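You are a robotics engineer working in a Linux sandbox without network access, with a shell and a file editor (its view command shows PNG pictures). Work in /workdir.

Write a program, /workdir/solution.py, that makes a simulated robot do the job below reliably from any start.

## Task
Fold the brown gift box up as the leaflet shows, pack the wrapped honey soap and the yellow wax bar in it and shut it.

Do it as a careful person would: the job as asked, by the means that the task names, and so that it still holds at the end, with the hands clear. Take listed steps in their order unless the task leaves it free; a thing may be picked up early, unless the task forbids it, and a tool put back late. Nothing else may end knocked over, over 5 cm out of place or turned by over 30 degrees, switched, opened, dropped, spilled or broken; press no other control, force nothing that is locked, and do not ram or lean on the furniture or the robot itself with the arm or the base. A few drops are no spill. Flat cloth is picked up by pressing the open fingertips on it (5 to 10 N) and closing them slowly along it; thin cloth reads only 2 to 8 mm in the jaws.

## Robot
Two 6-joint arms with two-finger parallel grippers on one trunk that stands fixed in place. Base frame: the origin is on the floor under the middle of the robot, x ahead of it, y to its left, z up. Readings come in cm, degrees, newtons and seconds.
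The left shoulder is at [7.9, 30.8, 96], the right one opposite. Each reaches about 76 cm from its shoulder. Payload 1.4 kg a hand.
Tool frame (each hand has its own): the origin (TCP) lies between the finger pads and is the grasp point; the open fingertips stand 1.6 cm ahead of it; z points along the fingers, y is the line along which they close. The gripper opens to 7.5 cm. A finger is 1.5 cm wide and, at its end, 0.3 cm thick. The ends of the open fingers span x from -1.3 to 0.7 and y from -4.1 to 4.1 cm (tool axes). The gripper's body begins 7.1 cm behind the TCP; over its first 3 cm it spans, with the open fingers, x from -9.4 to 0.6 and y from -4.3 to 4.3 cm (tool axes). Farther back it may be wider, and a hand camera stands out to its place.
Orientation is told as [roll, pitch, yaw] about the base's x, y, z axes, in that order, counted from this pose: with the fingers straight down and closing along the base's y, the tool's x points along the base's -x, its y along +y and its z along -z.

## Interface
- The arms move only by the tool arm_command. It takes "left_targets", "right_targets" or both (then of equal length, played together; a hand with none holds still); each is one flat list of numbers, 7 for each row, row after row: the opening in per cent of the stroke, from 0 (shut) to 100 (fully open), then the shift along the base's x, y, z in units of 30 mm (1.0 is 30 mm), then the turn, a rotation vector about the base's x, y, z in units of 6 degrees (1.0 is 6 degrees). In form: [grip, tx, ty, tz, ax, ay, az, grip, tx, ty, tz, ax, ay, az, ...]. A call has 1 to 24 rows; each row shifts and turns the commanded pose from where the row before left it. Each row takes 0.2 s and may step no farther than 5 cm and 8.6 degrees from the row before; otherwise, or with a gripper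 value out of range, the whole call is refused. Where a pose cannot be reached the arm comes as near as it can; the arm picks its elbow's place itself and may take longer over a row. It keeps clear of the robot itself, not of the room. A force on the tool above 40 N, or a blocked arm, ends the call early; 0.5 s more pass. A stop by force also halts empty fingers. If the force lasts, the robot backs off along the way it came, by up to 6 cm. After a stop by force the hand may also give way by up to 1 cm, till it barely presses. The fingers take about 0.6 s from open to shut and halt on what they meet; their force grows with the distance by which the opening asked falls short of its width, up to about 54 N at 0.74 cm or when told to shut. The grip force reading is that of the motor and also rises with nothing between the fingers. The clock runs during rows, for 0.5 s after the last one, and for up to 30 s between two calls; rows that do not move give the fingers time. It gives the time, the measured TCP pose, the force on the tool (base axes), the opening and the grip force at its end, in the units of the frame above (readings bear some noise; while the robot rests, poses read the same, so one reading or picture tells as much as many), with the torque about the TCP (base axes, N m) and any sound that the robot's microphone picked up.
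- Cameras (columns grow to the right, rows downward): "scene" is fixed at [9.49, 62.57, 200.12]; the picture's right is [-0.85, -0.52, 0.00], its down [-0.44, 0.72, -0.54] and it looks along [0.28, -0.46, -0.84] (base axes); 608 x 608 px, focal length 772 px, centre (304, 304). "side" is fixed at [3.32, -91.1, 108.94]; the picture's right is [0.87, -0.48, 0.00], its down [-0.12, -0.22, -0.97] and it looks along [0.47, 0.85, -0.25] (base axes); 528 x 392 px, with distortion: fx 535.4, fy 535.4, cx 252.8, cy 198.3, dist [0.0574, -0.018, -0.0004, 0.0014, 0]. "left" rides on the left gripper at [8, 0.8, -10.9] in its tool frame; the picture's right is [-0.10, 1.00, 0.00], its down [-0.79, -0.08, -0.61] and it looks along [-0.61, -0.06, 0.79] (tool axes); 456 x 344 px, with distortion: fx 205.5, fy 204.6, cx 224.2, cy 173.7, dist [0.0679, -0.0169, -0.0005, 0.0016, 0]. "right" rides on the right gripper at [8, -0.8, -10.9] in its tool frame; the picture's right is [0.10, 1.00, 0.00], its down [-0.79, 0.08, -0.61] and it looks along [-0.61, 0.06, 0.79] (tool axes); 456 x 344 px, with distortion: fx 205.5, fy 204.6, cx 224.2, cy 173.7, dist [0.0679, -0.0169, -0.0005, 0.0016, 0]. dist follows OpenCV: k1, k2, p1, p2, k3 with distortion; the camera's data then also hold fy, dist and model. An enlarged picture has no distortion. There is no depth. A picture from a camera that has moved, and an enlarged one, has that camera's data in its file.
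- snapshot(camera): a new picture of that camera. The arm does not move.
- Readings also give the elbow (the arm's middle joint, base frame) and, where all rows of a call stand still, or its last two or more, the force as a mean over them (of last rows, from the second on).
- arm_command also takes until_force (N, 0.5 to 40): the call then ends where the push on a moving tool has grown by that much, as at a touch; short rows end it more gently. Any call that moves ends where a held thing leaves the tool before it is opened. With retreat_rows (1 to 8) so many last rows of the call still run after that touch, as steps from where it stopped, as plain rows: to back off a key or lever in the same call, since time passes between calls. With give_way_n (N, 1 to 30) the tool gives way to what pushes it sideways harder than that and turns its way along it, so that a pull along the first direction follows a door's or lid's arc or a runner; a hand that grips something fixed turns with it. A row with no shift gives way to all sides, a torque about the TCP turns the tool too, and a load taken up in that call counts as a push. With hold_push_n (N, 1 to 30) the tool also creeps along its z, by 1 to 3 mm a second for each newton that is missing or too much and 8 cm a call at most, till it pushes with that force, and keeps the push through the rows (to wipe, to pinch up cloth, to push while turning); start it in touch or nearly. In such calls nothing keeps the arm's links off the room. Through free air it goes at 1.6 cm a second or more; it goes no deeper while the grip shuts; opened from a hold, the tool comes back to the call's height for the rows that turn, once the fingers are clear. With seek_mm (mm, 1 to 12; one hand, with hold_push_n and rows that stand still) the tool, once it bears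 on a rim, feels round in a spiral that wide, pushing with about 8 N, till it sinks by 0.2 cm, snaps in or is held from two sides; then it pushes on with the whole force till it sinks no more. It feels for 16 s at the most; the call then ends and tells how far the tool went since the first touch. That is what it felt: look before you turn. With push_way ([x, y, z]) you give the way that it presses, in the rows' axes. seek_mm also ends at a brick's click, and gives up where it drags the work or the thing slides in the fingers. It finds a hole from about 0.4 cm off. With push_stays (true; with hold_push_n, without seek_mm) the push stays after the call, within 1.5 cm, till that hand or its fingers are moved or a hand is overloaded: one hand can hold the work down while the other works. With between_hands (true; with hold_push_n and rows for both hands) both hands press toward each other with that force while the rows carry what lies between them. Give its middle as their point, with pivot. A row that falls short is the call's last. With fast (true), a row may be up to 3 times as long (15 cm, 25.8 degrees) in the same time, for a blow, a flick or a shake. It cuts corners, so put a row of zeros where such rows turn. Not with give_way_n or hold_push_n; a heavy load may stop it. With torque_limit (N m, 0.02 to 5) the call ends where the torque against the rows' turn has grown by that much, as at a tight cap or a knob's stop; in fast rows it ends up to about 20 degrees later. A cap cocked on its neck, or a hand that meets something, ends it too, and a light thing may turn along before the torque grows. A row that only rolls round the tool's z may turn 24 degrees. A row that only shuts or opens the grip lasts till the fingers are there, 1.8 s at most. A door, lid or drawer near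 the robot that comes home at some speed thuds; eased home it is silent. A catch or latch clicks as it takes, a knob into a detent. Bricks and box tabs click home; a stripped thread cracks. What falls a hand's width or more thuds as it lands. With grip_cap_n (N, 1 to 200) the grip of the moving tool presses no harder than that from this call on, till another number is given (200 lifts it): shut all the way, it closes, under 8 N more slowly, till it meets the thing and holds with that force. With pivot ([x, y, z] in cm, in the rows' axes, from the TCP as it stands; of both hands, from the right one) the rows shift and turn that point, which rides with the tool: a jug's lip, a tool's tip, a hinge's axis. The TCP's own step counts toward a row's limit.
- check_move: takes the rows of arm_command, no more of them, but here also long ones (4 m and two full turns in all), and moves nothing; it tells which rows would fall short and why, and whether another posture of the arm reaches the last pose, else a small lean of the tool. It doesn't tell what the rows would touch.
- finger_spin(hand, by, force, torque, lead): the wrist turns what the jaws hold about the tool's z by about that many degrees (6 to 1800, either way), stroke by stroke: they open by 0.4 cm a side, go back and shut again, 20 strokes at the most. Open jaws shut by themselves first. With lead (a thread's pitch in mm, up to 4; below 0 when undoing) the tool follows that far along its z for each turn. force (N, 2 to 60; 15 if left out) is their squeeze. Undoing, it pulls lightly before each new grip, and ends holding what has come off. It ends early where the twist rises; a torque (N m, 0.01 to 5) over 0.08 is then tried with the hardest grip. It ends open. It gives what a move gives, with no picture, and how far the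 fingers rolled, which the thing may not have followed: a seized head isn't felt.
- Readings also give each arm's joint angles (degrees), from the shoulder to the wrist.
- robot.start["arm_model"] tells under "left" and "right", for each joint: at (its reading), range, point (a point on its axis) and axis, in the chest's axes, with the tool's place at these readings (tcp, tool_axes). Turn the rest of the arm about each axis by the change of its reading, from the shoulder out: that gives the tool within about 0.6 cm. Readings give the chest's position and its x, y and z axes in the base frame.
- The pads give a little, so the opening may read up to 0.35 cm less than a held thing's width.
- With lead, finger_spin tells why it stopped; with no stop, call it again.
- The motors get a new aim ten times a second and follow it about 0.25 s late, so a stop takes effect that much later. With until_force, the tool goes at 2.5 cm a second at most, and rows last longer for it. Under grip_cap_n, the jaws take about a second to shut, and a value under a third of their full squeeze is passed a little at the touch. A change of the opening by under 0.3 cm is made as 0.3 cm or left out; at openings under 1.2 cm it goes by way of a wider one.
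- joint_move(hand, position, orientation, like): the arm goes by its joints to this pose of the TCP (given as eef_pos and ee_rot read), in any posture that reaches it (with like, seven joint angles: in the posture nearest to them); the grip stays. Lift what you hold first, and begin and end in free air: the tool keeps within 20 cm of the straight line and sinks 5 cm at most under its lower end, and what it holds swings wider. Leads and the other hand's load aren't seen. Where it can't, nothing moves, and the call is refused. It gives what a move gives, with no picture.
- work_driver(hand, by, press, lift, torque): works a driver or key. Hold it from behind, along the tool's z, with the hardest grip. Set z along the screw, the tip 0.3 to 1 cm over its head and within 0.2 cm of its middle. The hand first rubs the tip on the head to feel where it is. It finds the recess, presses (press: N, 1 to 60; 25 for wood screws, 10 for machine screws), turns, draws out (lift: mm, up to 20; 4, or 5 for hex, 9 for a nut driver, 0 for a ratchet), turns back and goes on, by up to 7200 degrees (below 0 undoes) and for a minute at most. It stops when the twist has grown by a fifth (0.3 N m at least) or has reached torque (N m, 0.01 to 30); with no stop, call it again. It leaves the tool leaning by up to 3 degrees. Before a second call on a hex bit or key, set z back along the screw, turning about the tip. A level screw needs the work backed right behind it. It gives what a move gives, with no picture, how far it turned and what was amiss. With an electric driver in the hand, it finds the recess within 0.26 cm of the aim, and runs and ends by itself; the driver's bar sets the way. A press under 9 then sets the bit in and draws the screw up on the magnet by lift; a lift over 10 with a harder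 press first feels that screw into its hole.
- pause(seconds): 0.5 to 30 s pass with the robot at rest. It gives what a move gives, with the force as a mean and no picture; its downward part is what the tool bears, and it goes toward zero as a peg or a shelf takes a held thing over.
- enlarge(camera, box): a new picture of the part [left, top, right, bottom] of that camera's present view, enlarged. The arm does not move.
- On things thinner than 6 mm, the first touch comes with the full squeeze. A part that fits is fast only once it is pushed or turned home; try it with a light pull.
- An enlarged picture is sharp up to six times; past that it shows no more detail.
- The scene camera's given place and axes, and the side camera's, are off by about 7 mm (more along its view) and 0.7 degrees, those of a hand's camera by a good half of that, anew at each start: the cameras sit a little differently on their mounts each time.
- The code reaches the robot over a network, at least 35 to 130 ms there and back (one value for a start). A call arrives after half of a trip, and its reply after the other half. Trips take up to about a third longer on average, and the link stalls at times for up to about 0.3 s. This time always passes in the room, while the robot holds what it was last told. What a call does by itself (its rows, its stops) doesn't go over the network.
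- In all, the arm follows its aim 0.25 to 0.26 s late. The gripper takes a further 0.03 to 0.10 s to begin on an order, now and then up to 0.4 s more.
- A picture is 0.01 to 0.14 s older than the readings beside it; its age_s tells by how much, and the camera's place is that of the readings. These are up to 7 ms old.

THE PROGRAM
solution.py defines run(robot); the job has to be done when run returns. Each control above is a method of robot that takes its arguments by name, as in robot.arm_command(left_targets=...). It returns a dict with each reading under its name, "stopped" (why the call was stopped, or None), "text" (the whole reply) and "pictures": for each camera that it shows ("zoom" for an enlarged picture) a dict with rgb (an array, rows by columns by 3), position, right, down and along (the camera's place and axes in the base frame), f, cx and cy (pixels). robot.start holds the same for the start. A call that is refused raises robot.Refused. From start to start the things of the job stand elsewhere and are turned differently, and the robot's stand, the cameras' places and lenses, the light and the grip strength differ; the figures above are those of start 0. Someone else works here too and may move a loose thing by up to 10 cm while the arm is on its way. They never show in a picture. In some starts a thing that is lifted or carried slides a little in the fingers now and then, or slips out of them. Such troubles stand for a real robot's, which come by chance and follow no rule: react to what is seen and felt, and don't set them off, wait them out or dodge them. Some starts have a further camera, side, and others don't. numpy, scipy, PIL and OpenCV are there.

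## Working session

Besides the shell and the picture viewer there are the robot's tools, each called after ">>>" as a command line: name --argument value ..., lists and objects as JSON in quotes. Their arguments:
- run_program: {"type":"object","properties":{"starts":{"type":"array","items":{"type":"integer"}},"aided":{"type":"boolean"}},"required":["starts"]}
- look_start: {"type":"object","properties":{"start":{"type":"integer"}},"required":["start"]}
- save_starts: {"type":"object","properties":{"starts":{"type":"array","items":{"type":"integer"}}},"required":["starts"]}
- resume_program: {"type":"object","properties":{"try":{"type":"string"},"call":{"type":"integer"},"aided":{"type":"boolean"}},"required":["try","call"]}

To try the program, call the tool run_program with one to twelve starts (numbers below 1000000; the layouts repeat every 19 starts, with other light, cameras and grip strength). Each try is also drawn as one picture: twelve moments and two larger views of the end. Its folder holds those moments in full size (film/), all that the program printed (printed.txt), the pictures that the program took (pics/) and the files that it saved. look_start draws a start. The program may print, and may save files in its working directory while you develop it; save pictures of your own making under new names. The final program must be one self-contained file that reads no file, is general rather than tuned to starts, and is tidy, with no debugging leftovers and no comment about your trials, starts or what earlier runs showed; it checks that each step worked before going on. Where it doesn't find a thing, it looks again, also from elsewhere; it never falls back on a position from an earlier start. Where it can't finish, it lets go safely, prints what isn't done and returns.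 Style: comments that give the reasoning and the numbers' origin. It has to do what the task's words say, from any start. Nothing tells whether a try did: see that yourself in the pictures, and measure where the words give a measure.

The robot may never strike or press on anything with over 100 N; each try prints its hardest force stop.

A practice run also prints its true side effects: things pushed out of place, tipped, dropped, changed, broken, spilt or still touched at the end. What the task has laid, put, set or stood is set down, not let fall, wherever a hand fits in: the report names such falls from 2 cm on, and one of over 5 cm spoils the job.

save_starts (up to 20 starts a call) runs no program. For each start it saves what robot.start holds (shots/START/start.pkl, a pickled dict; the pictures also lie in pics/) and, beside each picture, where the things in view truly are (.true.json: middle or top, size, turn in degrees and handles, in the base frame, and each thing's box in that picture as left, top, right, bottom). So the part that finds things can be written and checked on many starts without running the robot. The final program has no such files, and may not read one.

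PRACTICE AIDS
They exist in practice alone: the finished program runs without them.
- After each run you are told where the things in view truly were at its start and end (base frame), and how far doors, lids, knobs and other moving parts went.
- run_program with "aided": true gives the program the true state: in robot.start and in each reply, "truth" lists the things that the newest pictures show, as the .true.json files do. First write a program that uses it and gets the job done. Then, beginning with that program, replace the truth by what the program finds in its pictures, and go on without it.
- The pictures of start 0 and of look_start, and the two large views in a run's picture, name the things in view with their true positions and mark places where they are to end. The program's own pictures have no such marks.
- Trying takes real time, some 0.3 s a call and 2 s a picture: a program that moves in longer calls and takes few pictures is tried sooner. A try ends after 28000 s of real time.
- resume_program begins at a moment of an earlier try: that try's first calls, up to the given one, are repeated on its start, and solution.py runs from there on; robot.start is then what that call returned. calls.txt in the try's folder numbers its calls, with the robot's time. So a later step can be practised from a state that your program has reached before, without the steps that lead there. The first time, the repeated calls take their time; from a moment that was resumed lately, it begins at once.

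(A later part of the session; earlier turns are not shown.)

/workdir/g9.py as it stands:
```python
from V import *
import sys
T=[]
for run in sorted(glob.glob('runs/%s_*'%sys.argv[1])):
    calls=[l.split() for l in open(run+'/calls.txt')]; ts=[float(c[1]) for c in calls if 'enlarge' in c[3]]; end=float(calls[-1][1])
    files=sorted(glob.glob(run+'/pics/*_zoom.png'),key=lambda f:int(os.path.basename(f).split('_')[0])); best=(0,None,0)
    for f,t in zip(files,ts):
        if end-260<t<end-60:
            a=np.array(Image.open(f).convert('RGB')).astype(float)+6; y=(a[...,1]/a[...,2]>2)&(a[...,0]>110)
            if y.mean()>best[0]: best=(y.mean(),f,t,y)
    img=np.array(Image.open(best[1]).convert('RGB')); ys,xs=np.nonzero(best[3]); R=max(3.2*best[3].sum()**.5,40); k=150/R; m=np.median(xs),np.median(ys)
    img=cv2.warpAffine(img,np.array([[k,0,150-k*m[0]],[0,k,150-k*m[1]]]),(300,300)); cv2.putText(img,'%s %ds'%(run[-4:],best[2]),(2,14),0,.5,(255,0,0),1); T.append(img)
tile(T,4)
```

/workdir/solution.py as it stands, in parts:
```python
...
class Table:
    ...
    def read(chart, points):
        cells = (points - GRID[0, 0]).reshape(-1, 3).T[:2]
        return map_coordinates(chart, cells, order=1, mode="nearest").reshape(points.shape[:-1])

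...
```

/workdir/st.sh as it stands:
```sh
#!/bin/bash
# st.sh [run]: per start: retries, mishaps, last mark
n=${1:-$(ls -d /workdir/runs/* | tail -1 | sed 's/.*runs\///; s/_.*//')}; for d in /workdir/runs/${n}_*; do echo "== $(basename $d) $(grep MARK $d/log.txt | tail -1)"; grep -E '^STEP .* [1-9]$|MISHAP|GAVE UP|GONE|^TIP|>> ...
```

```bash
cd /workdir && md5sum solution.py old/solution_136.py && wc -l solution.py && python3 -c "import ast;ast.parse(open('solution.py').read());print('ok')" && grep -n -i -E "truth|open\(|imwrite|\.save\(|pickle|debug|TODO" solution.py | head -20; ls runs | tail -12
```

```text
41f3eb2cdea1e5f063488b8fd6eec634  solution.py
41f3eb2cdea1e5f063488b8fd6eec634  old/solution_136.py
2523 solution.py
ok
135_start444
135_start450
136_start1010
136_start1011
136_start1012
136_start1013
136_start1014
136_start1015
136_start1016
136_start1017
136_start1018
136_start1019
```

>>> run_program --starts '[1020,1021,1022,1023,1024,1025,1026,1027,1028]' --aided false

```text
start 1020: the program ran to its end; ended at 1086 s after 653 calls; force stops 0; side effects: none; picture: runs/137_start1020/film.png
truly, at the start (base frame, cm): brown gift box middle [44.0, 3.5, 74.1], turned -138.0 degrees; wrapped honey soap middle [61.5, 36.3, 75.0], turned -55.0 degrees; brown gift box inside top [44.2, 3.2, 74.3], turned -138.0 degrees; yellow wax bar middle [34.6, -28.5, 74.8], turned 78.0 degrees; brown gift box right inner wall middle [29.6, -9.5, 74.1], turned to 0.0 degrees (shut 90.0, open 0.0); brown gift box right wall top middle [32.1, -7.2, 74.1], turned to 0.0 degrees (shut 90.0, open 0.0); brown gift box right outer wall middle [34.7, -4.9, 74.1], turned to -0.0 degrees (shut 90.0, open 0.0); brown gift box right front ear middle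 [29.9, 2.1, 74.1], turned to -0.0 degrees (shut 90.0, open 0.0); brown gift box right back ear middle [41.2, -10.3, 74.1], turned to 0.0 degrees (shut 90.0, open 0.0); brown gift box right lid wing middle [47.6, -16.1, 74.1], turned to 0.0 degrees (shut 90.0, open 0.0); brown gift box front wall middle [38.2, 9.8, 74.1], turned to 0.0 degrees (shut 90.0, open 0.0); brown gift box back wall middle [49.7, -2.8, 74.1], turned to -0.0 degrees (shut 90.0, open 0.0); brown gift box lid middle [55.4, -9.0, 74.1], turned to -0.0 degrees (shut 90.0, open 0.0); brown gift box left front ear middle [46.7, 17.4, 74.1], turned to -0.0 degrees (shut 90.0, open 0.0); brown gift box tuck flap middle [60.8, -14.9, 74.1], turned to -0.0 degrees (shut 90.0, open 0.0)
truly, at the end (base frame, cm): brown gift box middle [37.1, -0.2, 74.1], turned -91.0 degrees; wrapped honey soap middle [37.5, 2.9, 75.3], turned -1.0 degrees; brown gift box inside top [37.5, -0.2, 74.3], turned -91.0 degrees; yellow wax bar middle [37.8, -3.5, 75.1], turned -2.0 degrees; brown gift box left wall top middle [37.3, 8.9, 80.5], turned to 80.6 degrees (shut 90.0, open 0.0); brown gift box right wall top middle [36.9, -9.2, 80.5], turned to 82.3 degrees (shut 90.0, open 0.0); brown gift box left outer wall middle [37.3, 9.2, 77.3], turned to 89.6 degrees (shut 90.0, open 0.0); brown gift box left front ear middle [34.2, 8.9, 77.2], turned to 89.5 degrees (shut 90.0, open 0.0); brown gift box right outer wall middle [36.9, -9.5, 77.3], turned to 89.6 degrees (shut 90.0, open 0.0); brown gift box right front ear middle [33.8, -9.1, 77.2], turned to 89.5 degrees (shut 90.0, open 0.0); brown gift box left inner wall middle [37.3, 8.5, 77.5], turned to 98.7 degrees (shut 90.0, open 0.0); brown gift box right inner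 wall middle [36.9, -8.8, 77.4], turned to 97.0 degrees (shut 90.0, open 0.0); brown gift box right back ear middle [39.8, -9.2, 77.1], turned to 89.5 degrees (shut 90.0, open 0.0); brown gift box left back ear middle [40.2, 8.8, 77.1], turned to 89.5 degrees (shut 90.0, open 0.0); brown gift box left lid wing middle [37.4, 7.6, 77.9], turned to 100.8 degrees (shut 90.0, open 0.0); brown gift box right lid wing middle [37.0, -7.8, 78.0], turned to 103.0 degrees (shut 90.0, open 0.0)
truly, parts that move: brown gift box right inner wall turns from 90 (shut) to 0 (open) degrees: 0 at the start, -0.1 to 110.6 on the way, 97 at the end; brown gift box right wall top turns from 90 (shut) to 0 (open) degrees: 0 at the start, -0.1 to 98.1 on the way, 82.3 at the end; brown gift box right outer wall turns from 90 (shut) to 0 (open) degrees: -0 at the start, -0.1 to 90.4 on the way, 89.6 at the end; brown gift box right front ear turns from 90 (shut) to 0 (open) degrees: -0 at the start, -7.3 to 150.8 on the way, 89.5 at the end; brown gift box right back ear turns from 90 (shut) to 0 (open) degrees: 0 at the start, -22.6 to 142.1 on the way, 89.5 at the end; brown gift box right lid wing turns from 90 (shut) to 0 (open) degrees: 0 at the start, 0 to 172 on the way, 103 at the end; brown gift box front wall turns from 90 (shut) to 0 (open) degrees: 0 at the start, 0 to 138.5 on the way, 89.2 at the end; brown gift box back wall turns from 90 (shut) to 0 (open) degrees: -0 at the start, -0.1 to 144.6 on the way, 91.1 at the end
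The box is folded, packed and shut.

start 1021: the program ran to its end; ended at 1135 s after 662 calls; force stops 0; side effects: none; picture: runs/137_start1021/film.png
truly, at the start (base frame, cm): brown gift box middle [45.1, 11.7, 74.1], turned 143.0 degrees; wrapped honey soap middle [39.2, 34.0, 75.0], turned -14.0 degrees; brown gift box inside top [44.9, 11.4, 74.3], turned 143.0 degrees; yellow wax bar middle [34.3, -22.4, 74.8], turned 87.0 degrees; brown gift box tuck flap middle [30.0, -8.2, 74.1], turned to -0.0 degrees (shut 90.0, open 0.0); brown gift box lid middle [34.9, -1.8, 74.1], turned to -0.0 degrees (shut 90.0, open 0.0); brown gift box right lid wing middle [26.5, 4.6, 74.1], turned to 0.0 degrees (shut 90.0, open 0.0); brown gift box back wall middle [39.9, 4.9, 74.1], turned to -0.0 degrees (shut 90.0, open 0.0); brown gift box right back ear middle [31.0, 11.9, 74.1], turned to 0.0 degrees (shut 90.0, open 0.0); brown gift box left lid wing middle [43.2, -8.2, 74.1], turned to 0.0 degrees (shut 90.0, open 0.0); brown gift box right inner wall middle [29.7, 23.5, 74.1], turned to 0.0 degrees (shut 90.0, open 0.0); brown gift box right wall top middle [32.4, 21.4, 74.1], turned to 0.0 degrees (shut 90.0, open 0.0); brown gift box right outer wall middle [35.2, 19.3, 74.1], turned to -0.0 degrees (shut 90.0, open 0.0); brown gift box right front ear middle [41.2, 25.3, 74.1], turned to -0.0 degrees (shut 90.0, open 0.0); brown gift box left back ear middle [49.1, -1.9, 74.1], turned to 0.0 degrees (shut 90.0, open 0.0); brown gift box front wall middle [50.3, 18.5, 74.1], turned to 0.0 degrees (shut 90.0, open 0.0)
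truly, at the end (base frame, cm): brown gift box middle [37.7, 1.1, 74.1], turned -89.0 degrees; wrapped honey soap middle [38.3, 3.5, 75.3], turned 1.0 degrees; brown gift box inside top [38.1, 1.1, 74.3], turned -89.0 degrees; yellow wax bar middle [38.5, -2.4, 75.1], turned 1.0 degrees; brown gift box left wall top middle [37.6, 10.1, 80.5], turned to 81.8 degrees (shut 90.0, open 0.0); brown gift box left outer wall middle [37.5, 10.4, 77.3], turned to 89.6 degrees (shut 90.0, open 0.0); brown gift box left front ear middle [34.5, 10.0, 77.2], turned to 89.5 degrees (shut 90.0, open 0.0); brown gift box right wall top middle [37.9, -8.0, 80.5], turned to 81.0 degrees (shut 90.0, open 0.0); brown gift box left inner wall middle [37.6, 9.7, 77.5], turned to 97.5 degrees (shut 90.0, open 0.0); brown gift box left back ear middle [40.5, 10.1, 77.1], turned to 89.5 degrees (shut 90.0, open 0.0); brown gift box left lid wing middle [37.7, 8.7, 78.0], turned to 103.1 degrees (shut 90.0, open 0.0); brown gift box right outer wall middle [37.9, -8.3, 77.3], turned to 89.6 degrees (shut 90.0, open 0.0); brown gift box right front ear middle [34.8, -8.0, 77.2], turned to 89.5 degrees (shut 90.0, open 0.0); brown gift box right inner wall middle [37.9, -7.6, 77.5], turned to 98.3 degrees (shut 90.0, open 0.0); brown gift box right back ear middle [40.8, -7.9, 77.1], turned to 89.5 degrees (shut 90.0, open 0.0); brown gift box right lid wing middle [38.0, -6.6, 78.0], turned to 102.7 degrees (shut 90.0, open 0.0)
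truly, parts that move: brown gift box tuck flap turns from 90 (shut) to 0 (open) degrees: -0 at the start, -0 to 115.2 on the way, 88.2 at the end; brown gift box lid turns from 90 (shut) to 0 (open) degrees: -0 at the start, -5.7 to 91.4 on the way, 91.4 at the end; brown gift box right lid wing turns from 90 (shut) to 0 (open) degrees: 0 at the start, 0 to 172 on the way, 102.7 at the end; brown gift box back wall turns from 90 (shut) to 0 (open) degrees: -0 at the start, -0.1 to 144.2 on the way, 91.1 at the end; brown gift box right back ear turns from 90 (shut) to 0 (open) degrees: 0 at the start, -21.6 to 141.6 on the way, 89.5 at the end; brown gift box left lid wing turns from 90 (shut) to 0 (open) degrees: 0 at the start, 0 to 172 on the way, 103.1 at the end; brown gift box right inner wall turns from 90 (shut) to 0 (open) degrees: 0 at the start, 0 to 112 on the way, 98.3 at the end; brown gift box right wall top turns from 90 (shut) to 0 (open) degrees: 0 at the start, 0 to 99.2 on the way, 81 at the end
The box is folded, packed and shut.

start 1022: the program ran to its end; ended at 1041 s after 611 calls; force stops 0; side effects: none; picture: runs/137_start1022/film.png
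truly, at the start (base frame, cm): brown gift box middle [33.4, -0.6, 74.1], turned -14.0 degrees; wrapped honey soap middle [45.7, 46.3, 75.0], turned 114.0 degrees; brown gift box inside top [33.5, -0.2, 74.3], turned -14.0 degrees; yellow wax bar middle [31.9, -22.1, 74.8], turned -24.0 degrees; brown gift box front wall middle [31.4, -8.9, 74.1], turned to 0.0 degrees (shut 90.0, open 0.0); brown gift box left front ear middle [20.3, -6.1, 74.1], turned to -0.0 degrees (shut 90.0, open 0.0); brown gift box left outer wall middle [21.2, 2.3, 74.1], turned to -0.0 degrees (shut 90.0, open 0.0); brown gift box lid middle [37.3, 15.9, 74.1], turned to -0.0 degrees (shut 90.0, open 0.0); brown gift box tuck flap middle [39.2, 23.7, 74.1], turned to -0.0 degrees (shut 90.0, open 0.0); brown gift box left lid wing middle [27.1, 18.3, 74.1], turned to 0.0 degrees (shut 90.0, open 0.0); brown gift box left wall top middle [17.8, 3.1, 74.1], turned to -0.0 degrees (shut 90.0, open 0.0); brown gift box left inner wall middle [14.5, 3.9, 74.1], turned to -0.0 degrees (shut 90.0, open 0.0); brown gift box back wall middle [35.4, 7.7, 74.1], turned to -0.0 degrees (shut 90.0, open 0.0); brown gift box right front ear middle [42.5, -11.4, 74.1], turned to -0.0 degrees (shut 90.0, open 0.0); brown gift box left back ear middle [24.3, 10.2, 74.1], turned to 0.0 degrees (shut 90.0, open 0.0); brown gift box right outer wall middle [45.5, -3.5, 74.1], turned to -0.0 degrees (shut 90.0, open 0.0)
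truly, at the end (base frame, cm): brown gift box middle [37.1, 0.6, 74.1], turned -91.0 degrees; wrapped honey soap middle [37.9, 3.4, 75.3], turned 180.0 degrees; brown gift box inside top [37.5, 0.6, 74.3], turned -91.0 degrees; yellow wax bar middle [37.8, -3.0, 75.1], turned -1.0 degrees; brown gift box left wall top middle [37.2, 9.6, 80.5], turned to 81.7 degrees (shut 90.0, open 0.0); brown gift box right wall top middle [37.0, -8.4, 80.5], turned to 81.1 degrees (shut 90.0, open 0.0); brown gift box left outer wall middle [37.2, 10.0, 77.3], turned to 89.6 degrees (shut 90.0, open 0.0); brown gift box left front ear middle [34.1, 9.7, 77.2], turned to 89.5 degrees (shut 90.0, open 0.0); brown gift box right outer wall middle [37.0, -8.7, 77.3], turned to 89.6 degrees (shut 90.0, open 0.0); brown gift box left inner wall middle [37.2, 9.3, 77.5], turned to 97.6 degrees (shut 90.0, open 0.0); brown gift box right front ear middle [33.9, -8.4, 77.2], turned to 89.5 degrees (shut 90.0, open 0.0); brown gift box left back ear middle [40.2, 9.6, 77.1], turned to 89.5 degrees (shut 90.0, open 0.0); brown gift box right inner wall middle [37.0, -8.0, 77.5], turned to 98.2 degrees (shut 90.0, open 0.0); brown gift box right back ear middle [39.9, -8.4, 77.1], turned to 89.5 degrees (shut 90.0, open 0.0); brown gift box left lid wing middle [37.3, 8.3, 78.0], turned to 102.1 degrees (shut 90.0, open 0.0); brown gift box right lid wing middle [37.1, -7.1, 77.9], turned to 101.5 degrees (shut 90.0, open 0.0)
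truly, parts that move: brown gift box front wall turns from 90 (shut) to 0 (open) degrees: 0 at the start, 0 to 139.2 on the way, 89.2 at the end; brown gift box left front ear turns from 90 (shut) to 0 (open) degrees: -0 at the start, -8.9 to 150 on the way, 89.5 at the end; brown gift box left outer wall turns from 90 (shut) to 0 (open) degrees: -0 at the start, -0 to 90.4 on the way, 89.6 at the end; brown gift box lid turns from 90 (shut) to 0 (open) degrees: -0 at the start, -7.2 to 91.4 on the way, 91.4 at the end; brown gift box tuck flap turns from 90 (shut) to 0 (open) degrees: -0 at the start, -0 to 115.2 on the way, 88.2 at the end; brown gift box left lid wing turns from 90 (shut) to 0 (open) degrees: 0 at the start, 0 to 170.6 on the way, 102.1 at the end; brown gift box left wall top turns from 90 (shut) to 0 (open) degrees: -0 at the start, -0.4 to 99.4 on the way, 81.7 at the end; brown gift box left inner wall turns from 90 (shut) to 0 (open) degrees: -0 at the start, -0.3 to 107.9 on the way, 97.6 at the end
The box is folded, packed and shut.

start 1023: the program ran to its end; ended at 1138 s after 658 calls; force stops 0; side effects: none; picture: runs/137_start1023/film.png
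truly, at the start (base frame, cm): brown gift box middle [42.6, -4.9, 74.1], turned -51.0 degrees; wrapped honey soap middle [24.4, 34.5, 75.0], turned -150.0 degrees; brown gift box inside top [42.9, -4.6, 74.3], turned -51.0 degrees; yellow wax bar middle [35.3, -30.1, 74.8], turned 12.0 degrees; brown gift box left inner wall middle [30.4, 10.2, 74.1], turned to 0.0 degrees (shut 90.0, open 0.0); brown gift box left wall top middle [32.6, 7.6, 74.1], turned to 0.0 degrees (shut 90.0, open 0.0); brown gift box left outer wall middle [34.8, 4.9, 74.1], turned to -0.0 degrees (shut 90.0, open 0.0); brown gift box left back ear middle [42.0, 9.2, 74.1], turned to 0.0 degrees (shut 90.0, open 0.0); brown gift box front wall middle [36.0, -10.2, 74.1], turned to 0.0 degrees (shut 90.0, open 0.0); brown gift box left front ear middle [28.9, -1.3, 74.1], turned to -0.0 degrees (shut 90.0, open 0.0); brown gift box right front ear middle [43.2, -19.0, 74.1], turned to -0.0 degrees (shut 90.0, open 0.0); brown gift box left lid wing middle [49.2, 13.9, 74.1], turned to 0.0 degrees (shut 90.0, open 0.0); brown gift box back wall middle [49.3, 0.5, 74.1], turned to -0.0 degrees (shut 90.0, open 0.0); brown gift box right outer wall middle [50.4, -14.6, 74.1], turned to -0.0 degrees (shut 90.0, open 0.0); brown gift box right wall top middle [52.6, -17.3, 74.1], turned to 0.0 degrees (shut 90.0, open 0.0); brown gift box lid middle [55.8, 5.7, 74.1], turned to -0.0 degrees (shut 90.0, open 0.0)
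truly, at the end (base frame, cm): brown gift box middle [37.8, 0.7, 74.1], turned -88.0 degrees; wrapped honey soap middle [38.6, 3.4, 75.3], turned -178.0 degrees; brown gift box inside top [38.2, 0.7, 74.3], turned -88.0 degrees; yellow wax bar middle [38.8, -2.9, 75.1], turned 1.0 degrees; brown gift box left wall top middle [37.5, 9.7, 80.5], turned to 81.2 degrees (shut 90.0, open 0.0); brown gift box left outer wall middle [37.5, 10.1, 77.3], turned to 89.6 degrees (shut 90.0, open 0.0); brown gift box left front ear middle [34.4, 9.6, 77.2], turned to 89.5 degrees (shut 90.0, open 0.0); brown gift box right wall top middle [38.1, -8.3, 80.5], turned to 83.1 degrees (shut 90.0, open 0.0); brown gift box left inner wall middle [37.5, 9.3, 77.5], turned to 98.1 degrees (shut 90.0, open 0.0); brown gift box left back ear middle [40.4, 9.8, 77.1], turned to 89.5 degrees (shut 90.0, open 0.0); brown gift box left lid wing middle [37.6, 8.5, 77.9], turned to 101.3 degrees (shut 90.0, open 0.0); brown gift box right outer wall middle [38.1, -8.6, 77.3], turned to 89.6 degrees (shut 90.0, open 0.0); brown gift box right front ear middle [35.1, -8.4, 77.2], turned to 89.5 degrees (shut 90.0, open 0.0); brown gift box right inner wall middle [38.1, -7.9, 77.4], turned to 96.2 degrees (shut 90.0, open 0.0); brown gift box right back ear middle [41.1, -8.2, 77.1], turned to 89.5 degrees (shut 90.0, open 0.0); brown gift box right lid wing middle [38.2, -7.0, 77.9], turned to 101.7 degrees (shut 90.0, open 0.0)
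truly, parts that move: brown gift box left inner wall turns from 90 (shut) to 0 (open) degrees: 0 at the start, 0 to 109.1 on the way, 98.1 at the end; brown gift box left wall top turns from 90 (shut) to 0 (open) degrees: 0 at the start, 0 to 99.3 on the way, 81.2 at the end; brown gift box left outer wall turns from 90 (shut) to 0 (open) degrees: -0 at the start, -0 to 90.4 on the way, 89.6 at the end; brown gift box left back ear turns from 90 (shut) to 0 (open) degrees: 0 at the start, -21.5 to 140.4 on the way, 89.5 at the end; brown gift box front wall turns from 90 (shut) to 0 (open) degrees: 0 at the start, 0 to 138 on the way, 89.2 at the end; brown gift box left front ear turns from 90 (shut) to 0 (open) degrees: -0 at the start, -6.4 to 147.6 on the way, 89.5 at the end; brown gift box right front ear turns from 90 (shut) to 0 (open) degrees: -0 at the start, -6.4 to 149.3 on the way, 89.5 at the end; brown gift box left lid wing turns from 90 (shut) to 0 (open) degrees: 0 at the start, 0 to 168.9 on the way, 101.3 at the end
The box is folded, packed and shut.

start 1024: the program ran to its end; ended at 1064 s after 628 calls; force stops 0; side effects: none; picture: runs/137_start1024/film.png
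truly, at the start (base frame, cm): brown gift box middle [42.2, -5.4, 74.1], turned -156.0 degrees; wrapped honey soap middle [45.5, 31.0, 75.0], turned 53.0 degrees; brown gift box inside top [42.4, -5.7, 74.3], turned -156.0 degrees; yellow wax bar middle [37.3, -38.2, 74.8], turned -165.0 degrees; brown gift box right inner wall middle [24.5, -13.4, 74.1], turned to -0.0 degrees (shut 90.0, open 0.0); brown gift box right wall top middle [27.7, -12.0, 74.1], turned to -0.0 degrees (shut 90.0, open 0.0); brown gift box right back ear middle [35.3, -17.7, 74.1], turned to 0.0 degrees (shut 90.0, open 0.0); brown gift box right outer wall middle [30.8, -10.5, 74.1], turned to -0.0 degrees (shut 90.0, open 0.0); brown gift box right lid wing middle [39.6, -25.2, 74.1], turned to 0.0 degrees (shut 90.0, open 0.0); brown gift box right front ear middle [28.4, -2.4, 74.1], turned to -0.0 degrees (shut 90.0, open 0.0); brown gift box back wall middle [45.8, -13.2, 74.1], turned to -0.0 degrees (shut 90.0, open 0.0); brown gift box lid middle [49.2, -20.8, 74.1], turned to -0.0 degrees (shut 90.0, open 0.0); brown gift box front wall middle [38.7, 2.4, 74.1], turned to 0.0 degrees (shut 90.0, open 0.0); brown gift box tuck flap middle [52.5, -28.1, 74.1], turned to -0.0 degrees (shut 90.0, open 0.0); brown gift box left back ear middle [56.1, -8.3, 74.1], turned to 0.0 degrees (shut 90.0, open 0.0); brown gift box left lid wing middle [58.8, -16.5, 74.1], turned to 0.0 degrees (shut 90.0, open 0.0)
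truly, at the end (base frame, cm): brown gift box middle [36.7, 0.2, 74.1], turned -92.0 degrees; wrapped honey soap middle [37.8, 2.9, 75.3], turned -3.0 degrees; brown gift box inside top [37.1, 0.2, 74.3], turned -92.0 degrees; yellow wax bar middle [36.9, -3.3, 75.1], turned 177.0 degrees; brown gift box left wall top middle [37.1, 9.3, 80.5], turned to 81.6 degrees (shut 90.0, open 0.0); brown gift box right wall top middle [36.4, -8.8, 80.5], turned to 81.6 degrees (shut 90.0, open 0.0); brown gift box left outer wall middle [37.1, 9.6, 77.3], turned to 89.6 degrees (shut 90.0, open 0.0); brown gift box left front ear middle [34.0, 9.4, 77.2], turned to 89.5 degrees (shut 90.0, open 0.0); brown gift box right outer wall middle [36.3, -9.1, 77.3], turned to 89.6 degrees (shut 90.0, open 0.0); brown gift box left inner wall middle [37.1, 8.9, 77.5], turned to 97.7 degrees (shut 90.0, open 0.0); brown gift box right front ear middle [33.3, -8.6, 77.2], turned to 89.5 degrees (shut 90.0, open 0.0); brown gift box right inner wall middle [36.4, -8.4, 77.5], turned to 97.7 degrees (shut 90.0, open 0.0); brown gift box right back ear middle [39.3, -8.9, 77.1], turned to 89.5 degrees (shut 90.0, open 0.0); brown gift box left back ear middle [40.1, 9.1, 77.1], turned to 89.5 degrees (shut 90.0, open 0.0); brown gift box left lid wing middle [37.2, 7.9, 78.0], turned to 103.1 degrees (shut 90.0, open 0.0); brown gift box right lid wing middle [36.5, -7.4, 78.0], turned to 103.0 degrees (shut 90.0, open 0.0)
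truly, parts that move: brown gift box right inner wall turns from 90 (shut) to 0 (open) degrees: -0 at the start, -0.1 to 111.5 on the way, 97.7 at the end; brown gift box right wall top turns from 90 (shut) to 0 (open) degrees: -0 at the start, -0.1 to 99 on the way, 81.6 at the end; brown gift box right back ear turns from 90 (shut) to 0 (open) degrees: 0 at the start, -21 to 141.9 on the way, 89.5 at the end; brown gift box right outer wall turns from 90 (shut) to 0 (open) degrees: -0 at the start, -0.5 to 90.4 on the way, 89.6 at the end; brown gift box right lid wing turns from 90 (shut) to 0 (open) degrees: 0 at the start, 0 to 171.9 on the way, 103 at the end; brown gift box right front ear turns from 90 (shut) to 0 (open) degrees: -0 at the start, -5.4 to 147.4 on the way, 89.5 at the end; brown gift box back wall turns from 90 (shut) to 0 (open) degrees: -0 at the start, -0.1 to 144 on the way, 91.2 at the end; brown gift box lid turns from 90 (shut) to 0 (open) degrees: -0 at the start, -5.3 to 91.4 on the way, 91.4 at the end
The box is folded, packed and shut.

start 1025: the program ran to its end; ended at 1089 s after 654 calls; force stops 0; side effects: none; picture: runs/137_start1025/film.png
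truly, at the start (base frame, cm): brown gift box middle [31.5, 3.9, 74.1], turned -142.0 degrees; wrapped honey soap middle [26.1, 34.9, 75.0], turned -174.0 degrees; brown gift box inside top [31.7, 3.6, 74.3], turned -142.0 degrees; yellow wax bar middle [26.7, -25.9, 74.8], turned 35.0 degrees; brown gift box right back ear middle [27.6, -9.7, 74.1], turned to 0.0 degrees (shut 90.0, open 0.0); brown gift box right lid wing middle [33.5, -16.0, 74.1], turned to 0.0 degrees (shut 90.0, open 0.0); brown gift box back wall middle [36.7, -2.9, 74.1], turned to -0.0 degrees (shut 90.0, open 0.0); brown gift box lid middle [41.8, -9.5, 74.1], turned to -0.0 degrees (shut 90.0, open 0.0); brown gift box right outer wall middle [21.6, -3.7, 74.1], turned to -0.0 degrees (shut 90.0, open 0.0); brown gift box right wall top middle [18.8, -5.9, 74.1], turned to 0.0 degrees (shut 90.0, open 0.0); brown gift box right inner wall middle [16.1, -8.0, 74.1], turned to 0.0 degrees (shut 90.0, open 0.0); brown gift box tuck flap middle [46.7, -15.9, 74.1], turned to -0.0 degrees (shut 90.0, open 0.0); brown gift box left front ear middle [35.4, 17.5, 74.1], turned to -0.0 degrees (shut 90.0, open 0.0); brown gift box right front ear middle [17.3, 3.6, 74.1], turned to -0.0 degrees (shut 90.0, open 0.0); brown gift box left lid wing middle [50.2, -3.1, 74.1], turned to 0.0 degrees (shut 90.0, open 0.0); brown gift box left back ear middle [45.6, 4.2, 74.1], turned to 0.0 degrees (shut 90.0, open 0.0)
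truly, at the end (base frame, cm): brown gift box middle [36.5, 0.1, 74.1], turned -90.0 degrees; wrapped honey soap middle [37.3, 3.0, 75.3], turned 180.0 degrees; brown gift box inside top [36.9, 0.1, 74.3], turned -90.0 degrees; yellow wax bar middle [37.3, -3.5, 75.1], turned -1.0 degrees; brown gift box left wall top middle [36.6, 9.2, 80.5], turned to 81.4 degrees (shut 90.0, open 0.0); brown gift box right wall top middle [36.5, -8.9, 80.5], turned to 83.0 degrees (shut 90.0, open 0.0); brown gift box left outer wall middle [36.6, 9.5, 77.3], turned to 89.6 degrees (shut 90.0, open 0.0); brown gift box left front ear middle [33.5, 9.2, 77.2], turned to 89.5 degrees (shut 90.0, open 0.0); brown gift box left inner wall middle [36.6, 8.8, 77.5], turned to 97.8 degrees (shut 90.0, open 0.0); brown gift box right outer wall middle [36.5, -9.2, 77.3], turned to 89.6 degrees (shut 90.0, open 0.0); brown gift box left back ear middle [39.5, 9.1, 77.1], turned to 89.5 degrees (shut 90.0, open 0.0); brown gift box left lid wing middle [36.7, 7.9, 77.9], turned to 101.3 degrees (shut 90.0, open 0.0); brown gift box right inner wall middle [36.5, -8.5, 77.4], turned to 96.3 degrees (shut 90.0, open 0.0); brown gift box right back ear middle [39.4, -8.9, 77.1], turned to 89.5 degrees (shut 90.0, open 0.0); brown gift box right lid wing middle [36.6, -7.6, 77.9], turned to 101.7 degrees (shut 90.0, open 0.0); brown gift box lid middle [36.6, 0.1, 80.2], turned to 91.4 degrees (shut 90.0, open 0.0)
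truly, parts that move: brown gift box right back ear turns from 90 (shut) to 0 (open) degrees: 0 at the start, -22.6 to 139.6 on the way, 89.5 at the end; brown gift box right lid wing turns from 90 (shut) to 0 (open) degrees: 0 at the start, 0 to 170.4 on the way, 101.7 at the end; brown gift box back wall turns from 90 (shut) to 0 (open) degrees: -0 at the start, -0.1 to 144.6 on the way, 91.2 at the end; brown gift box lid turns from 90 (shut) to 0 (open) degrees: -0 at the start, -6.3 to 91.4 on the way, 91.4 at the end; brown gift box right outer wall turns from 90 (shut) to 0 (open) degrees: -0 at the start, -0 to 90.4 on the way, 89.6 at the end; brown gift box right wall top turns from 90 (shut) to 0 (open) degrees: 0 at the start, 0 to 98.9 on the way, 83 at the end; brown gift box right inner wall turns from 90 (shut) to 0 (open) degrees: 0 at the start, 0 to 110.3 on the way, 96.3 at the end; brown gift box tuck flap turns from 90 (shut) to 0 (open) degrees: -0 at the start, -0 to 115.2 on the way, 88.2 at the end
The box is folded, packed and shut.

start 1026: the program ran to its end; ended at 1150 s after 647 calls; force stops 0; side effects: none; picture: runs/137_start1026/film.png
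truly, at the start (base frame, cm): brown gift box middle [43.5, -10.7, 74.1], turned -52.0 degrees; wrapped honey soap middle [69.2, 17.1, 75.0], turned -170.0 degrees; brown gift box inside top [43.8, -10.4, 74.3], turned -52.0 degrees; yellow wax bar middle [55.1, -43.3, 74.8], turned -160.0 degrees; brown gift box right front ear middle [43.8, -24.8, 74.1], turned to -0.0 degrees (shut 90.0, open 0.0); brown gift box left inner wall middle [31.7, 4.7, 74.1], turned to 0.0 degrees (shut 90.0, open 0.0); brown gift box left wall top middle [33.8, 2.0, 74.1], turned to 0.0 degrees (shut 90.0, open 0.0); brown gift box left lid wing middle [50.6, 8.0, 74.1], turned to 0.0 degrees (shut 90.0, open 0.0)
truly, at the end (base frame, cm): brown gift box middle [36.5, 1.0, 74.1], turned -89.0 degrees; wrapped honey soap middle [37.7, 3.6, 75.3], turned 179.0 degrees; brown gift box inside top [36.9, 1.0, 74.3], turned -89.0 degrees; yellow wax bar middle [37.1, -2.7, 75.1], turned -179.0 degrees; brown gift box left wall top middle [36.4, 10.0, 80.5], turned to 83.0 degrees (shut 90.0, open 0.0); brown gift box left outer wall middle [36.4, 10.3, 77.3], turned to 89.6 degrees (shut 90.0, open 0.0); brown gift box right wall top middle [36.7, -8.1, 80.5], turned to 82.0 degrees (shut 90.0, open 0.0); brown gift box left front ear middle [33.3, 9.9, 77.2], turned to 89.5 degrees (shut 90.0, open 0.0); brown gift box left inner wall middle [36.4, 9.6, 77.4], turned to 96.3 degrees (shut 90.0, open 0.0); brown gift box left back ear middle [39.3, 10.0, 77.1], turned to 89.5 degrees (shut 90.0, open 0.0); brown gift box left lid wing middle [36.5, 8.7, 77.9], turned to 101.3 degrees (shut 90.0, open 0.0); brown gift box right outer wall middle [36.7, -8.4, 77.3], turned to 89.6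 degrees (shut 90.0, open 0.0); brown gift box right front ear middle [33.6, -8.1, 77.2], turned to 89.5 degrees (shut 90.0, open 0.0); brown gift box right inner wall middle [36.6, -7.7, 77.4], turned to 97.3 degrees (shut 90.0, open 0.0); brown gift box right back ear middle [39.6, -8.0, 77.1], turned to 89.5 degrees (shut 90.0, open 0.0); brown gift box right lid wing middle [36.7, -6.7, 78.0], turned to 102.8 degrees (shut 90.0, open 0.0)
truly, parts that move: brown gift box right front ear turns from 90 (shut) to 0 (open) degrees: -0 at the start, -10 to 147.5 on the way, 89.5 at the end; brown gift box left inner wall turns from 90 (shut) to 0 (open) degrees: 0 at the start, 0 to 107.5 on the way, 96.3 at the end; brown gift box left wall top turns from 90 (shut) to 0 (open) degrees: 0 at the start, -0.1 to 99.4 on the way, 83 at the end; brown gift box left lid wing turns from 90 (shut) to 0 (open) degrees: 0 at the start, 0 to 168.9 on the way, 101.3 at the end; brown gift box left back ear turns from 90 (shut) to 0 (open) degrees: 0 at the start, -24.7 to 140.8 on the way, 89.5 at the end; brown gift box left outer wall turns from 90 (shut) to 0 (open) degrees: -0 at the start, -0.5 to 90.4 on the way, 89.6 at the end; brown gift box front wall turns from 90 (shut) to 0 (open) degrees: 0 at the start, 0 to 139.8 on the way, 89.2 at the end; brown gift box right wall top turns from 90 (shut) to 0 (open) degrees: 0 at the start, 0 to 99 on the way, 82 at the end
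The box is folded, packed and shut.

start 1027: the program ran to its end; ended at 1090 s after 658 calls; force stops 0; side effects: none; picture: runs/137_start1027/film.png
truly, at the start (base frame, cm): brown gift box middle [35.6, -8.9, 74.1], turned -98.0 degrees; wrapped honey soap middle [48.4, 18.2, 75.0], turned 131.0 degrees; brown gift box inside top [36.0, -9.0, 74.3], turned -98.0 degrees; yellow wax bar middle [48.1, -35.0, 74.8], turned -161.0 degrees; brown gift box right wall top middle [33.4, -24.8, 74.1], turned to 0.0 degrees (shut 90.0, open 0.0); brown gift box right inner wall middle [33.0, -28.2, 74.1], turned to 0.0 degrees (shut 90.0, open 0.0); brown gift box right outer wall middle [33.9, -21.3, 74.1], turned to -0.0 degrees (shut 90.0, open 0.0); brown gift box right front ear middle [25.7, -19.1, 74.1], turned to -0.0 degrees (shut 90.0, open 0.0); brown gift box right back ear middle [42.4, -21.3, 74.1], turned to 0.0 degrees (shut 90.0, open 0.0); brown gift box front wall middle [27.1, -7.8, 74.1], turned to 0.0 degrees (shut 90.0, open 0.0); brown gift box back wall middle [44.1, -10.1, 74.1], turned to -0.0 degrees (shut 90.0, open 0.0); brown gift box right lid wing middle [51.0, -21.6, 74.1], turned to 0.0 degrees (shut 90.0, open 0.0); brown gift box lid middle [52.4, -11.2, 74.1], turned to -0.0 degrees (shut 90.0, open 0.0); brown gift box left front ear middle [28.8, 3.5, 74.1], turned to -0.0 degrees (shut 90.0, open 0.0); brown gift box left outer wall middle [37.3, 3.5, 74.1], turned to -0.0 degrees (shut 90.0, open 0.0); brown gift box left back ear middle [45.4, 1.2, 74.1], turned to 0.0 degrees (shut 90.0, open 0.0)
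truly, at the end (base frame, cm): brown gift box middle [36.3, 0.0, 74.1], turned -90.0 degrees; wrapped honey soap middle [36.9, 2.7, 75.3], turned 179.0 degrees; brown gift box inside top [36.7, 0.0, 74.3], turned -90.0 degrees; yellow wax bar middle [36.3, -3.5, 75.1], turned 179.0 degrees; brown gift box left wall top middle [36.3, 9.0, 80.5], turned to 81.4 degrees (shut 90.0, open 0.0); brown gift box right wall top middle [36.2, -9.0, 80.5], turned to 83.2 degrees (shut 90.0, open 0.0); brown gift box left outer wall middle [36.3, 9.3, 77.3], turned to 89.6 degrees (shut 90.0, open 0.0); brown gift box right outer wall middle [36.2, -9.4, 77.3], turned to 89.6 degrees (shut 90.0, open 0.0); brown gift box left front ear middle [33.3, 9.0, 77.2], turned to 89.5 degrees (shut 90.0, open 0.0); brown gift box left inner wall middle [36.3, 8.6, 77.5], turned to 97.8 degrees (shut 90.0, open 0.0); brown gift box left back ear middle [39.3, 9.0, 77.1], turned to 89.5 degrees (shut 90.0, open 0.0); brown gift box right back ear middle [39.1, -9.1, 77.1], turned to 89.5 degrees (shut 90.0, open 0.0); brown gift box left lid wing middle [36.4, 7.7, 77.9], turned to 101.3 degrees (shut 90.0, open 0.0); brown gift box right lid wing middle [36.3, -7.7, 78.0], turned to 102.7 degrees (shut 90.0, open 0.0); brown gift box lid middle [36.3, 0.0, 80.2], turned to 91.3 degrees (shut 90.0, open 0.0); brown gift box front wall middle [30.8, 0.0, 77.3], turned to 89.2 degrees (shut 90.0, open 0.0)
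truly, parts that move: brown gift box right wall top turns from 90 (shut) to 0 (open) degrees: 0 at the start, 0 to 99.1 on the way, 83.2 at the end; brown gift box right inner wall turns from 90 (shut) to 0 (open) degrees: 0 at the start, 0 to 110.3 on the way, 96.1 at the end; brown gift box right outer wall turns from 90 (shut) to 0 (open) degrees: -0 at the start, -0.1 to 90.4 on the way, 89.6 at the end; brown gift box right front ear turns from 90 (shut) to 0 (open) degrees: -0 at the start, -8.7 to 148.9 on the way, 89.5 at the end; brown gift box right back ear turns from 90 (shut) to 0 (open) degrees: 0 at the start, -23 to 141.7 on the way, 89.5 at the end; brown gift box front wall turns from 90 (shut) to 0 (open) degrees: 0 at the start, 0 to 139.2 on the way, 89.2 at the end; brown gift box back wall turns from 90 (shut) to 0 (open) degrees: -0 at the start, -0 to 144.7 on the way, 91.2 at the end; brown gift box right lid wing turns from 90 (shut) to 0 (open) degrees: 0 at the start, 0 to 171.5 on the way, 102.7 at the end
The box is folded, packed and shut.

start 1028: the program ran to its end; ended at 1145 s after 658 calls; force stops 0; side effects: none; picture: runs/137_start1028/film.png
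truly, at the start (base frame, cm): brown gift box middle [37.4, -2.8, 74.1], turned -103.0 degrees; wrapped honey soap middle [39.5, 24.8, 75.0], turned -9.0 degrees; brown gift box inside top [37.8, -2.9, 74.3], turned -103.0 degrees; yellow wax bar middle [48.8, -34.9, 74.8], turned 13.0 degrees; brown gift box left front ear middle [31.7, 10.2, 74.1], turned to -0.0 degrees (shut 90.0, open 0.0); brown gift box right front ear middle [26.7, -12.0, 74.1], turned to -0.0 degrees (shut 90.0, open 0.0); brown gift box right outer wall middle [34.7, -15.0, 74.1], turned to -0.0 degrees (shut 90.0, open 0.0); brown gift box right wall top middle [33.9, -18.4, 74.1], turned to 0.0 degrees (shut 90.0, open 0.0); brown gift box right inner wall middle [33.2, -21.7, 74.1], turned to 0.0 degrees (shut 90.0, open 0.0); brown gift box front wall middle [29.1, -0.9, 74.1], turned to 0.0 degrees (shut 90.0, open 0.0); brown gift box right back ear middle [43.1, -15.7, 74.1], turned to 0.0 degrees (shut 90.0, open 0.0); brown gift box left outer wall middle [40.2, 9.4, 74.1], turned to -0.0 degrees (shut 90.0, open 0.0); brown gift box left wall top middle [40.9, 12.8, 74.1], turned to 0.0 degrees (shut 90.0, open 0.0); brown gift box left inner wall middle [41.7, 16.2, 74.1], turned to 0.0 degrees (shut 90.0, open 0.0); brown gift box back wall middle [45.8, -4.7, 74.1], turned to -0.0 degrees (shut 90.0, open 0.0); brown gift box left back ear middle [48.1, 6.5, 74.1], turned to 0.0 degrees (shut 90.0, open 0.0)
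truly, at the end (base frame, cm): brown gift box middle [37.7, -0.2, 74.1], turned -91.0 degrees; wrapped honey soap middle [38.6, 2.3, 75.3], turned -2.0 degrees; brown gift box inside top [38.1, -0.2, 74.3], turned -91.0 degrees; yellow wax bar middle [38.4, -3.8, 75.1], turned -3.0 degrees; brown gift box left wall top middle [37.9, 8.8, 80.5], turned to 82.5 degrees (shut 90.0, open 0.0); brown gift box right wall top middle [37.5, -9.2, 80.5], turned to 81.5 degrees (shut 90.0, open 0.0); brown gift box left outer wall middle [37.9, 9.1, 77.3], turned to 89.6 degrees (shut 90.0, open 0.0); brown gift box left front ear middle [34.9, 8.9, 77.2], turned to 89.5 degrees (shut 90.0, open 0.0); brown gift box right outer wall middle [37.5, -9.5, 77.3], turned to 89.6 degrees (shut 90.0, open 0.0); brown gift box left inner wall middle [37.9, 8.4, 77.4], turned to 96.8 degrees (shut 90.0, open 0.0); brown gift box right front ear middle [34.4, -9.1, 77.2], turned to 89.5 degrees (shut 90.0, open 0.0); brown gift box left back ear middle [40.9, 8.7, 77.1], turned to 89.5 degrees (shut 90.0, open 0.0); brown gift box left lid wing middle [38.0, 7.6, 77.9], turned to 100.0 degrees (shut 90.0, open 0.0); brown gift box right inner wall middle [37.5, -8.8, 77.5], turned to 97.8 degrees (shut 90.0, open 0.0); brown gift box right back ear middle [40.4, -9.3, 77.1], turned to 89.5 degrees (shut 90.0, open 0.0); brown gift box right lid wing middle [37.6, -8.0, 77.9], turned to 100.2 degrees (shut 90.0, open 0.0)
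truly, parts that move: brown gift box left front ear turns from 90 (shut) to 0 (open) degrees: -0 at the start, -7.4 to 147.2 on the way, 89.5 at the end; brown gift box right front ear turns from 90 (shut) to 0 (open) degrees: -0 at the start, -7.4 to 147.1 on the way, 89.5 at the end; brown gift box right outer wall turns from 90 (shut) to 0 (open) degrees: -0 at the start, -0 to 90.4 on the way, 89.6 at the end; brown gift box right wall top turns from 90 (shut) to 0 (open) degrees: 0 at the start, -0.1 to 97.2 on the way, 81.5 at the end; brown gift box right inner wall turns from 90 (shut) to 0 (open) degrees: 0 at the start, -0.1 to 110.8 on the way, 97.8 at the end; brown gift box front wall turns from 90 (shut) to 0 (open) degrees: 0 at the start, 0 to 138.5 on the way, 89.2 at the end; brown gift box right back ear turns from 90 (shut) to 0 (open) degrees: 0 at the start, -18.6 to 139 on the way, 89.5 at the end; brown gift box left outer wall turns from 90 (shut) to 0 (open) degrees: -0 at the start, -0 to 90.4 on the way, 89.6 at the end
The box is folded, packed and shut.
```

```bash
cd /workdir && ./st.sh 137; python3 g9.py 137; for d in runs/137_start*; do echo "== $d"; cat $d/printed.txt | tail -5; done; grep -l "40 N" runs/137_start*/* 2>/dev/null
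```

```text
== 137_start1020 
== 137_start1021 
== 137_start1022 
== 137_start1023 
== 137_start1024 
== 137_start1025 
== 137_start1026 
== 137_start1027 
== 137_start1028 
== runs/137_start1020
The box is folded, packed and shut.
== runs/137_start1021
The box is folded, packed and shut.
== runs/137_start1022
The box is folded, packed and shut.
== runs/137_start1023
The box is folded, packed and shut.
== runs/137_start1024
The box is folded, packed and shut.
== runs/137_start1025
The box is folded, packed and shut.
== runs/137_start1026
The box is folded, packed and shut.
== runs/137_start1027
The box is folded, packed and shut.
== runs/137_start1028
The box is folded, packed and shut.grep: /workdir/runs/137_start1020/log.txt: No such file or directory
grep: /workdir/runs/137_start1020/log.txt: No such file or directory
grep: /workdir/runs/137_start1021/log.txt: No such file or directory
grep: /workdir/runs/137_start1021/log.txt: No such file or directory
grep: /workdir/runs/137_start1022/log.txt: No such file or directory
grep: /workdir/runs/137_start1022/log.txt: No such file or directory
grep: /workdir/runs/137_start1023/log.txt: No such file or directory
grep: /workdir/runs/137_start1023/log.txt: No such file or directory
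grep: /workdir/runs/137_start1024/log.txt: No such file or directory
grep: /workdir/runs/137_start1024/log.txt: No such file or directory
grep: /workdir/runs/137_start1025/log.txt: No such file or directory
grep: /workdir/runs/137_start1025/log.txt: No such file or directory
grep: /workdir/runs/137_start1026/log.txt: No such file or directory
grep: /workdir/runs/137_start1026/log.txt: No such file or directory
grep: /workdir/runs/137_start1027/log.txt: No such file or directory
grep: /workdir/runs/137_start1027/log.txt: No such file or directory
grep: /workdir/runs/137_start1028/log.txt: No such file or directory
grep: /workdir/runs/137_start1028/log.txt: No such file or directory
```

```bash
cd /workdir && ls runs/137_start1020 runs/137_start1020/film | head -40; python3 - <<'E'
from PIL import Image
import glob
ims=[Image.open(f) for f in sorted(glob.glob('runs/137_start*/film.png'))]
print([i.size for i in ims])
E
```

```text
runs/137_start1020:
calls.txt
film
film.png
pics
printed.txt
solution.py

runs/137_start1020/film:
00_0s.png
01_38s.png
02_63s.png
03_99s.png
04_143s.png
05_226s.png
06_308s.png
07_471s.png
08_657s.png
09_856s.png
10_952s.png
11_1086s.png
[(1280, 1000), (1280, 1000), (1280, 1000), (1280, 1000), (1280, 1000), (1280, 1000), (1280, 1000), (1280, 1000), (1280, 1000)]
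```

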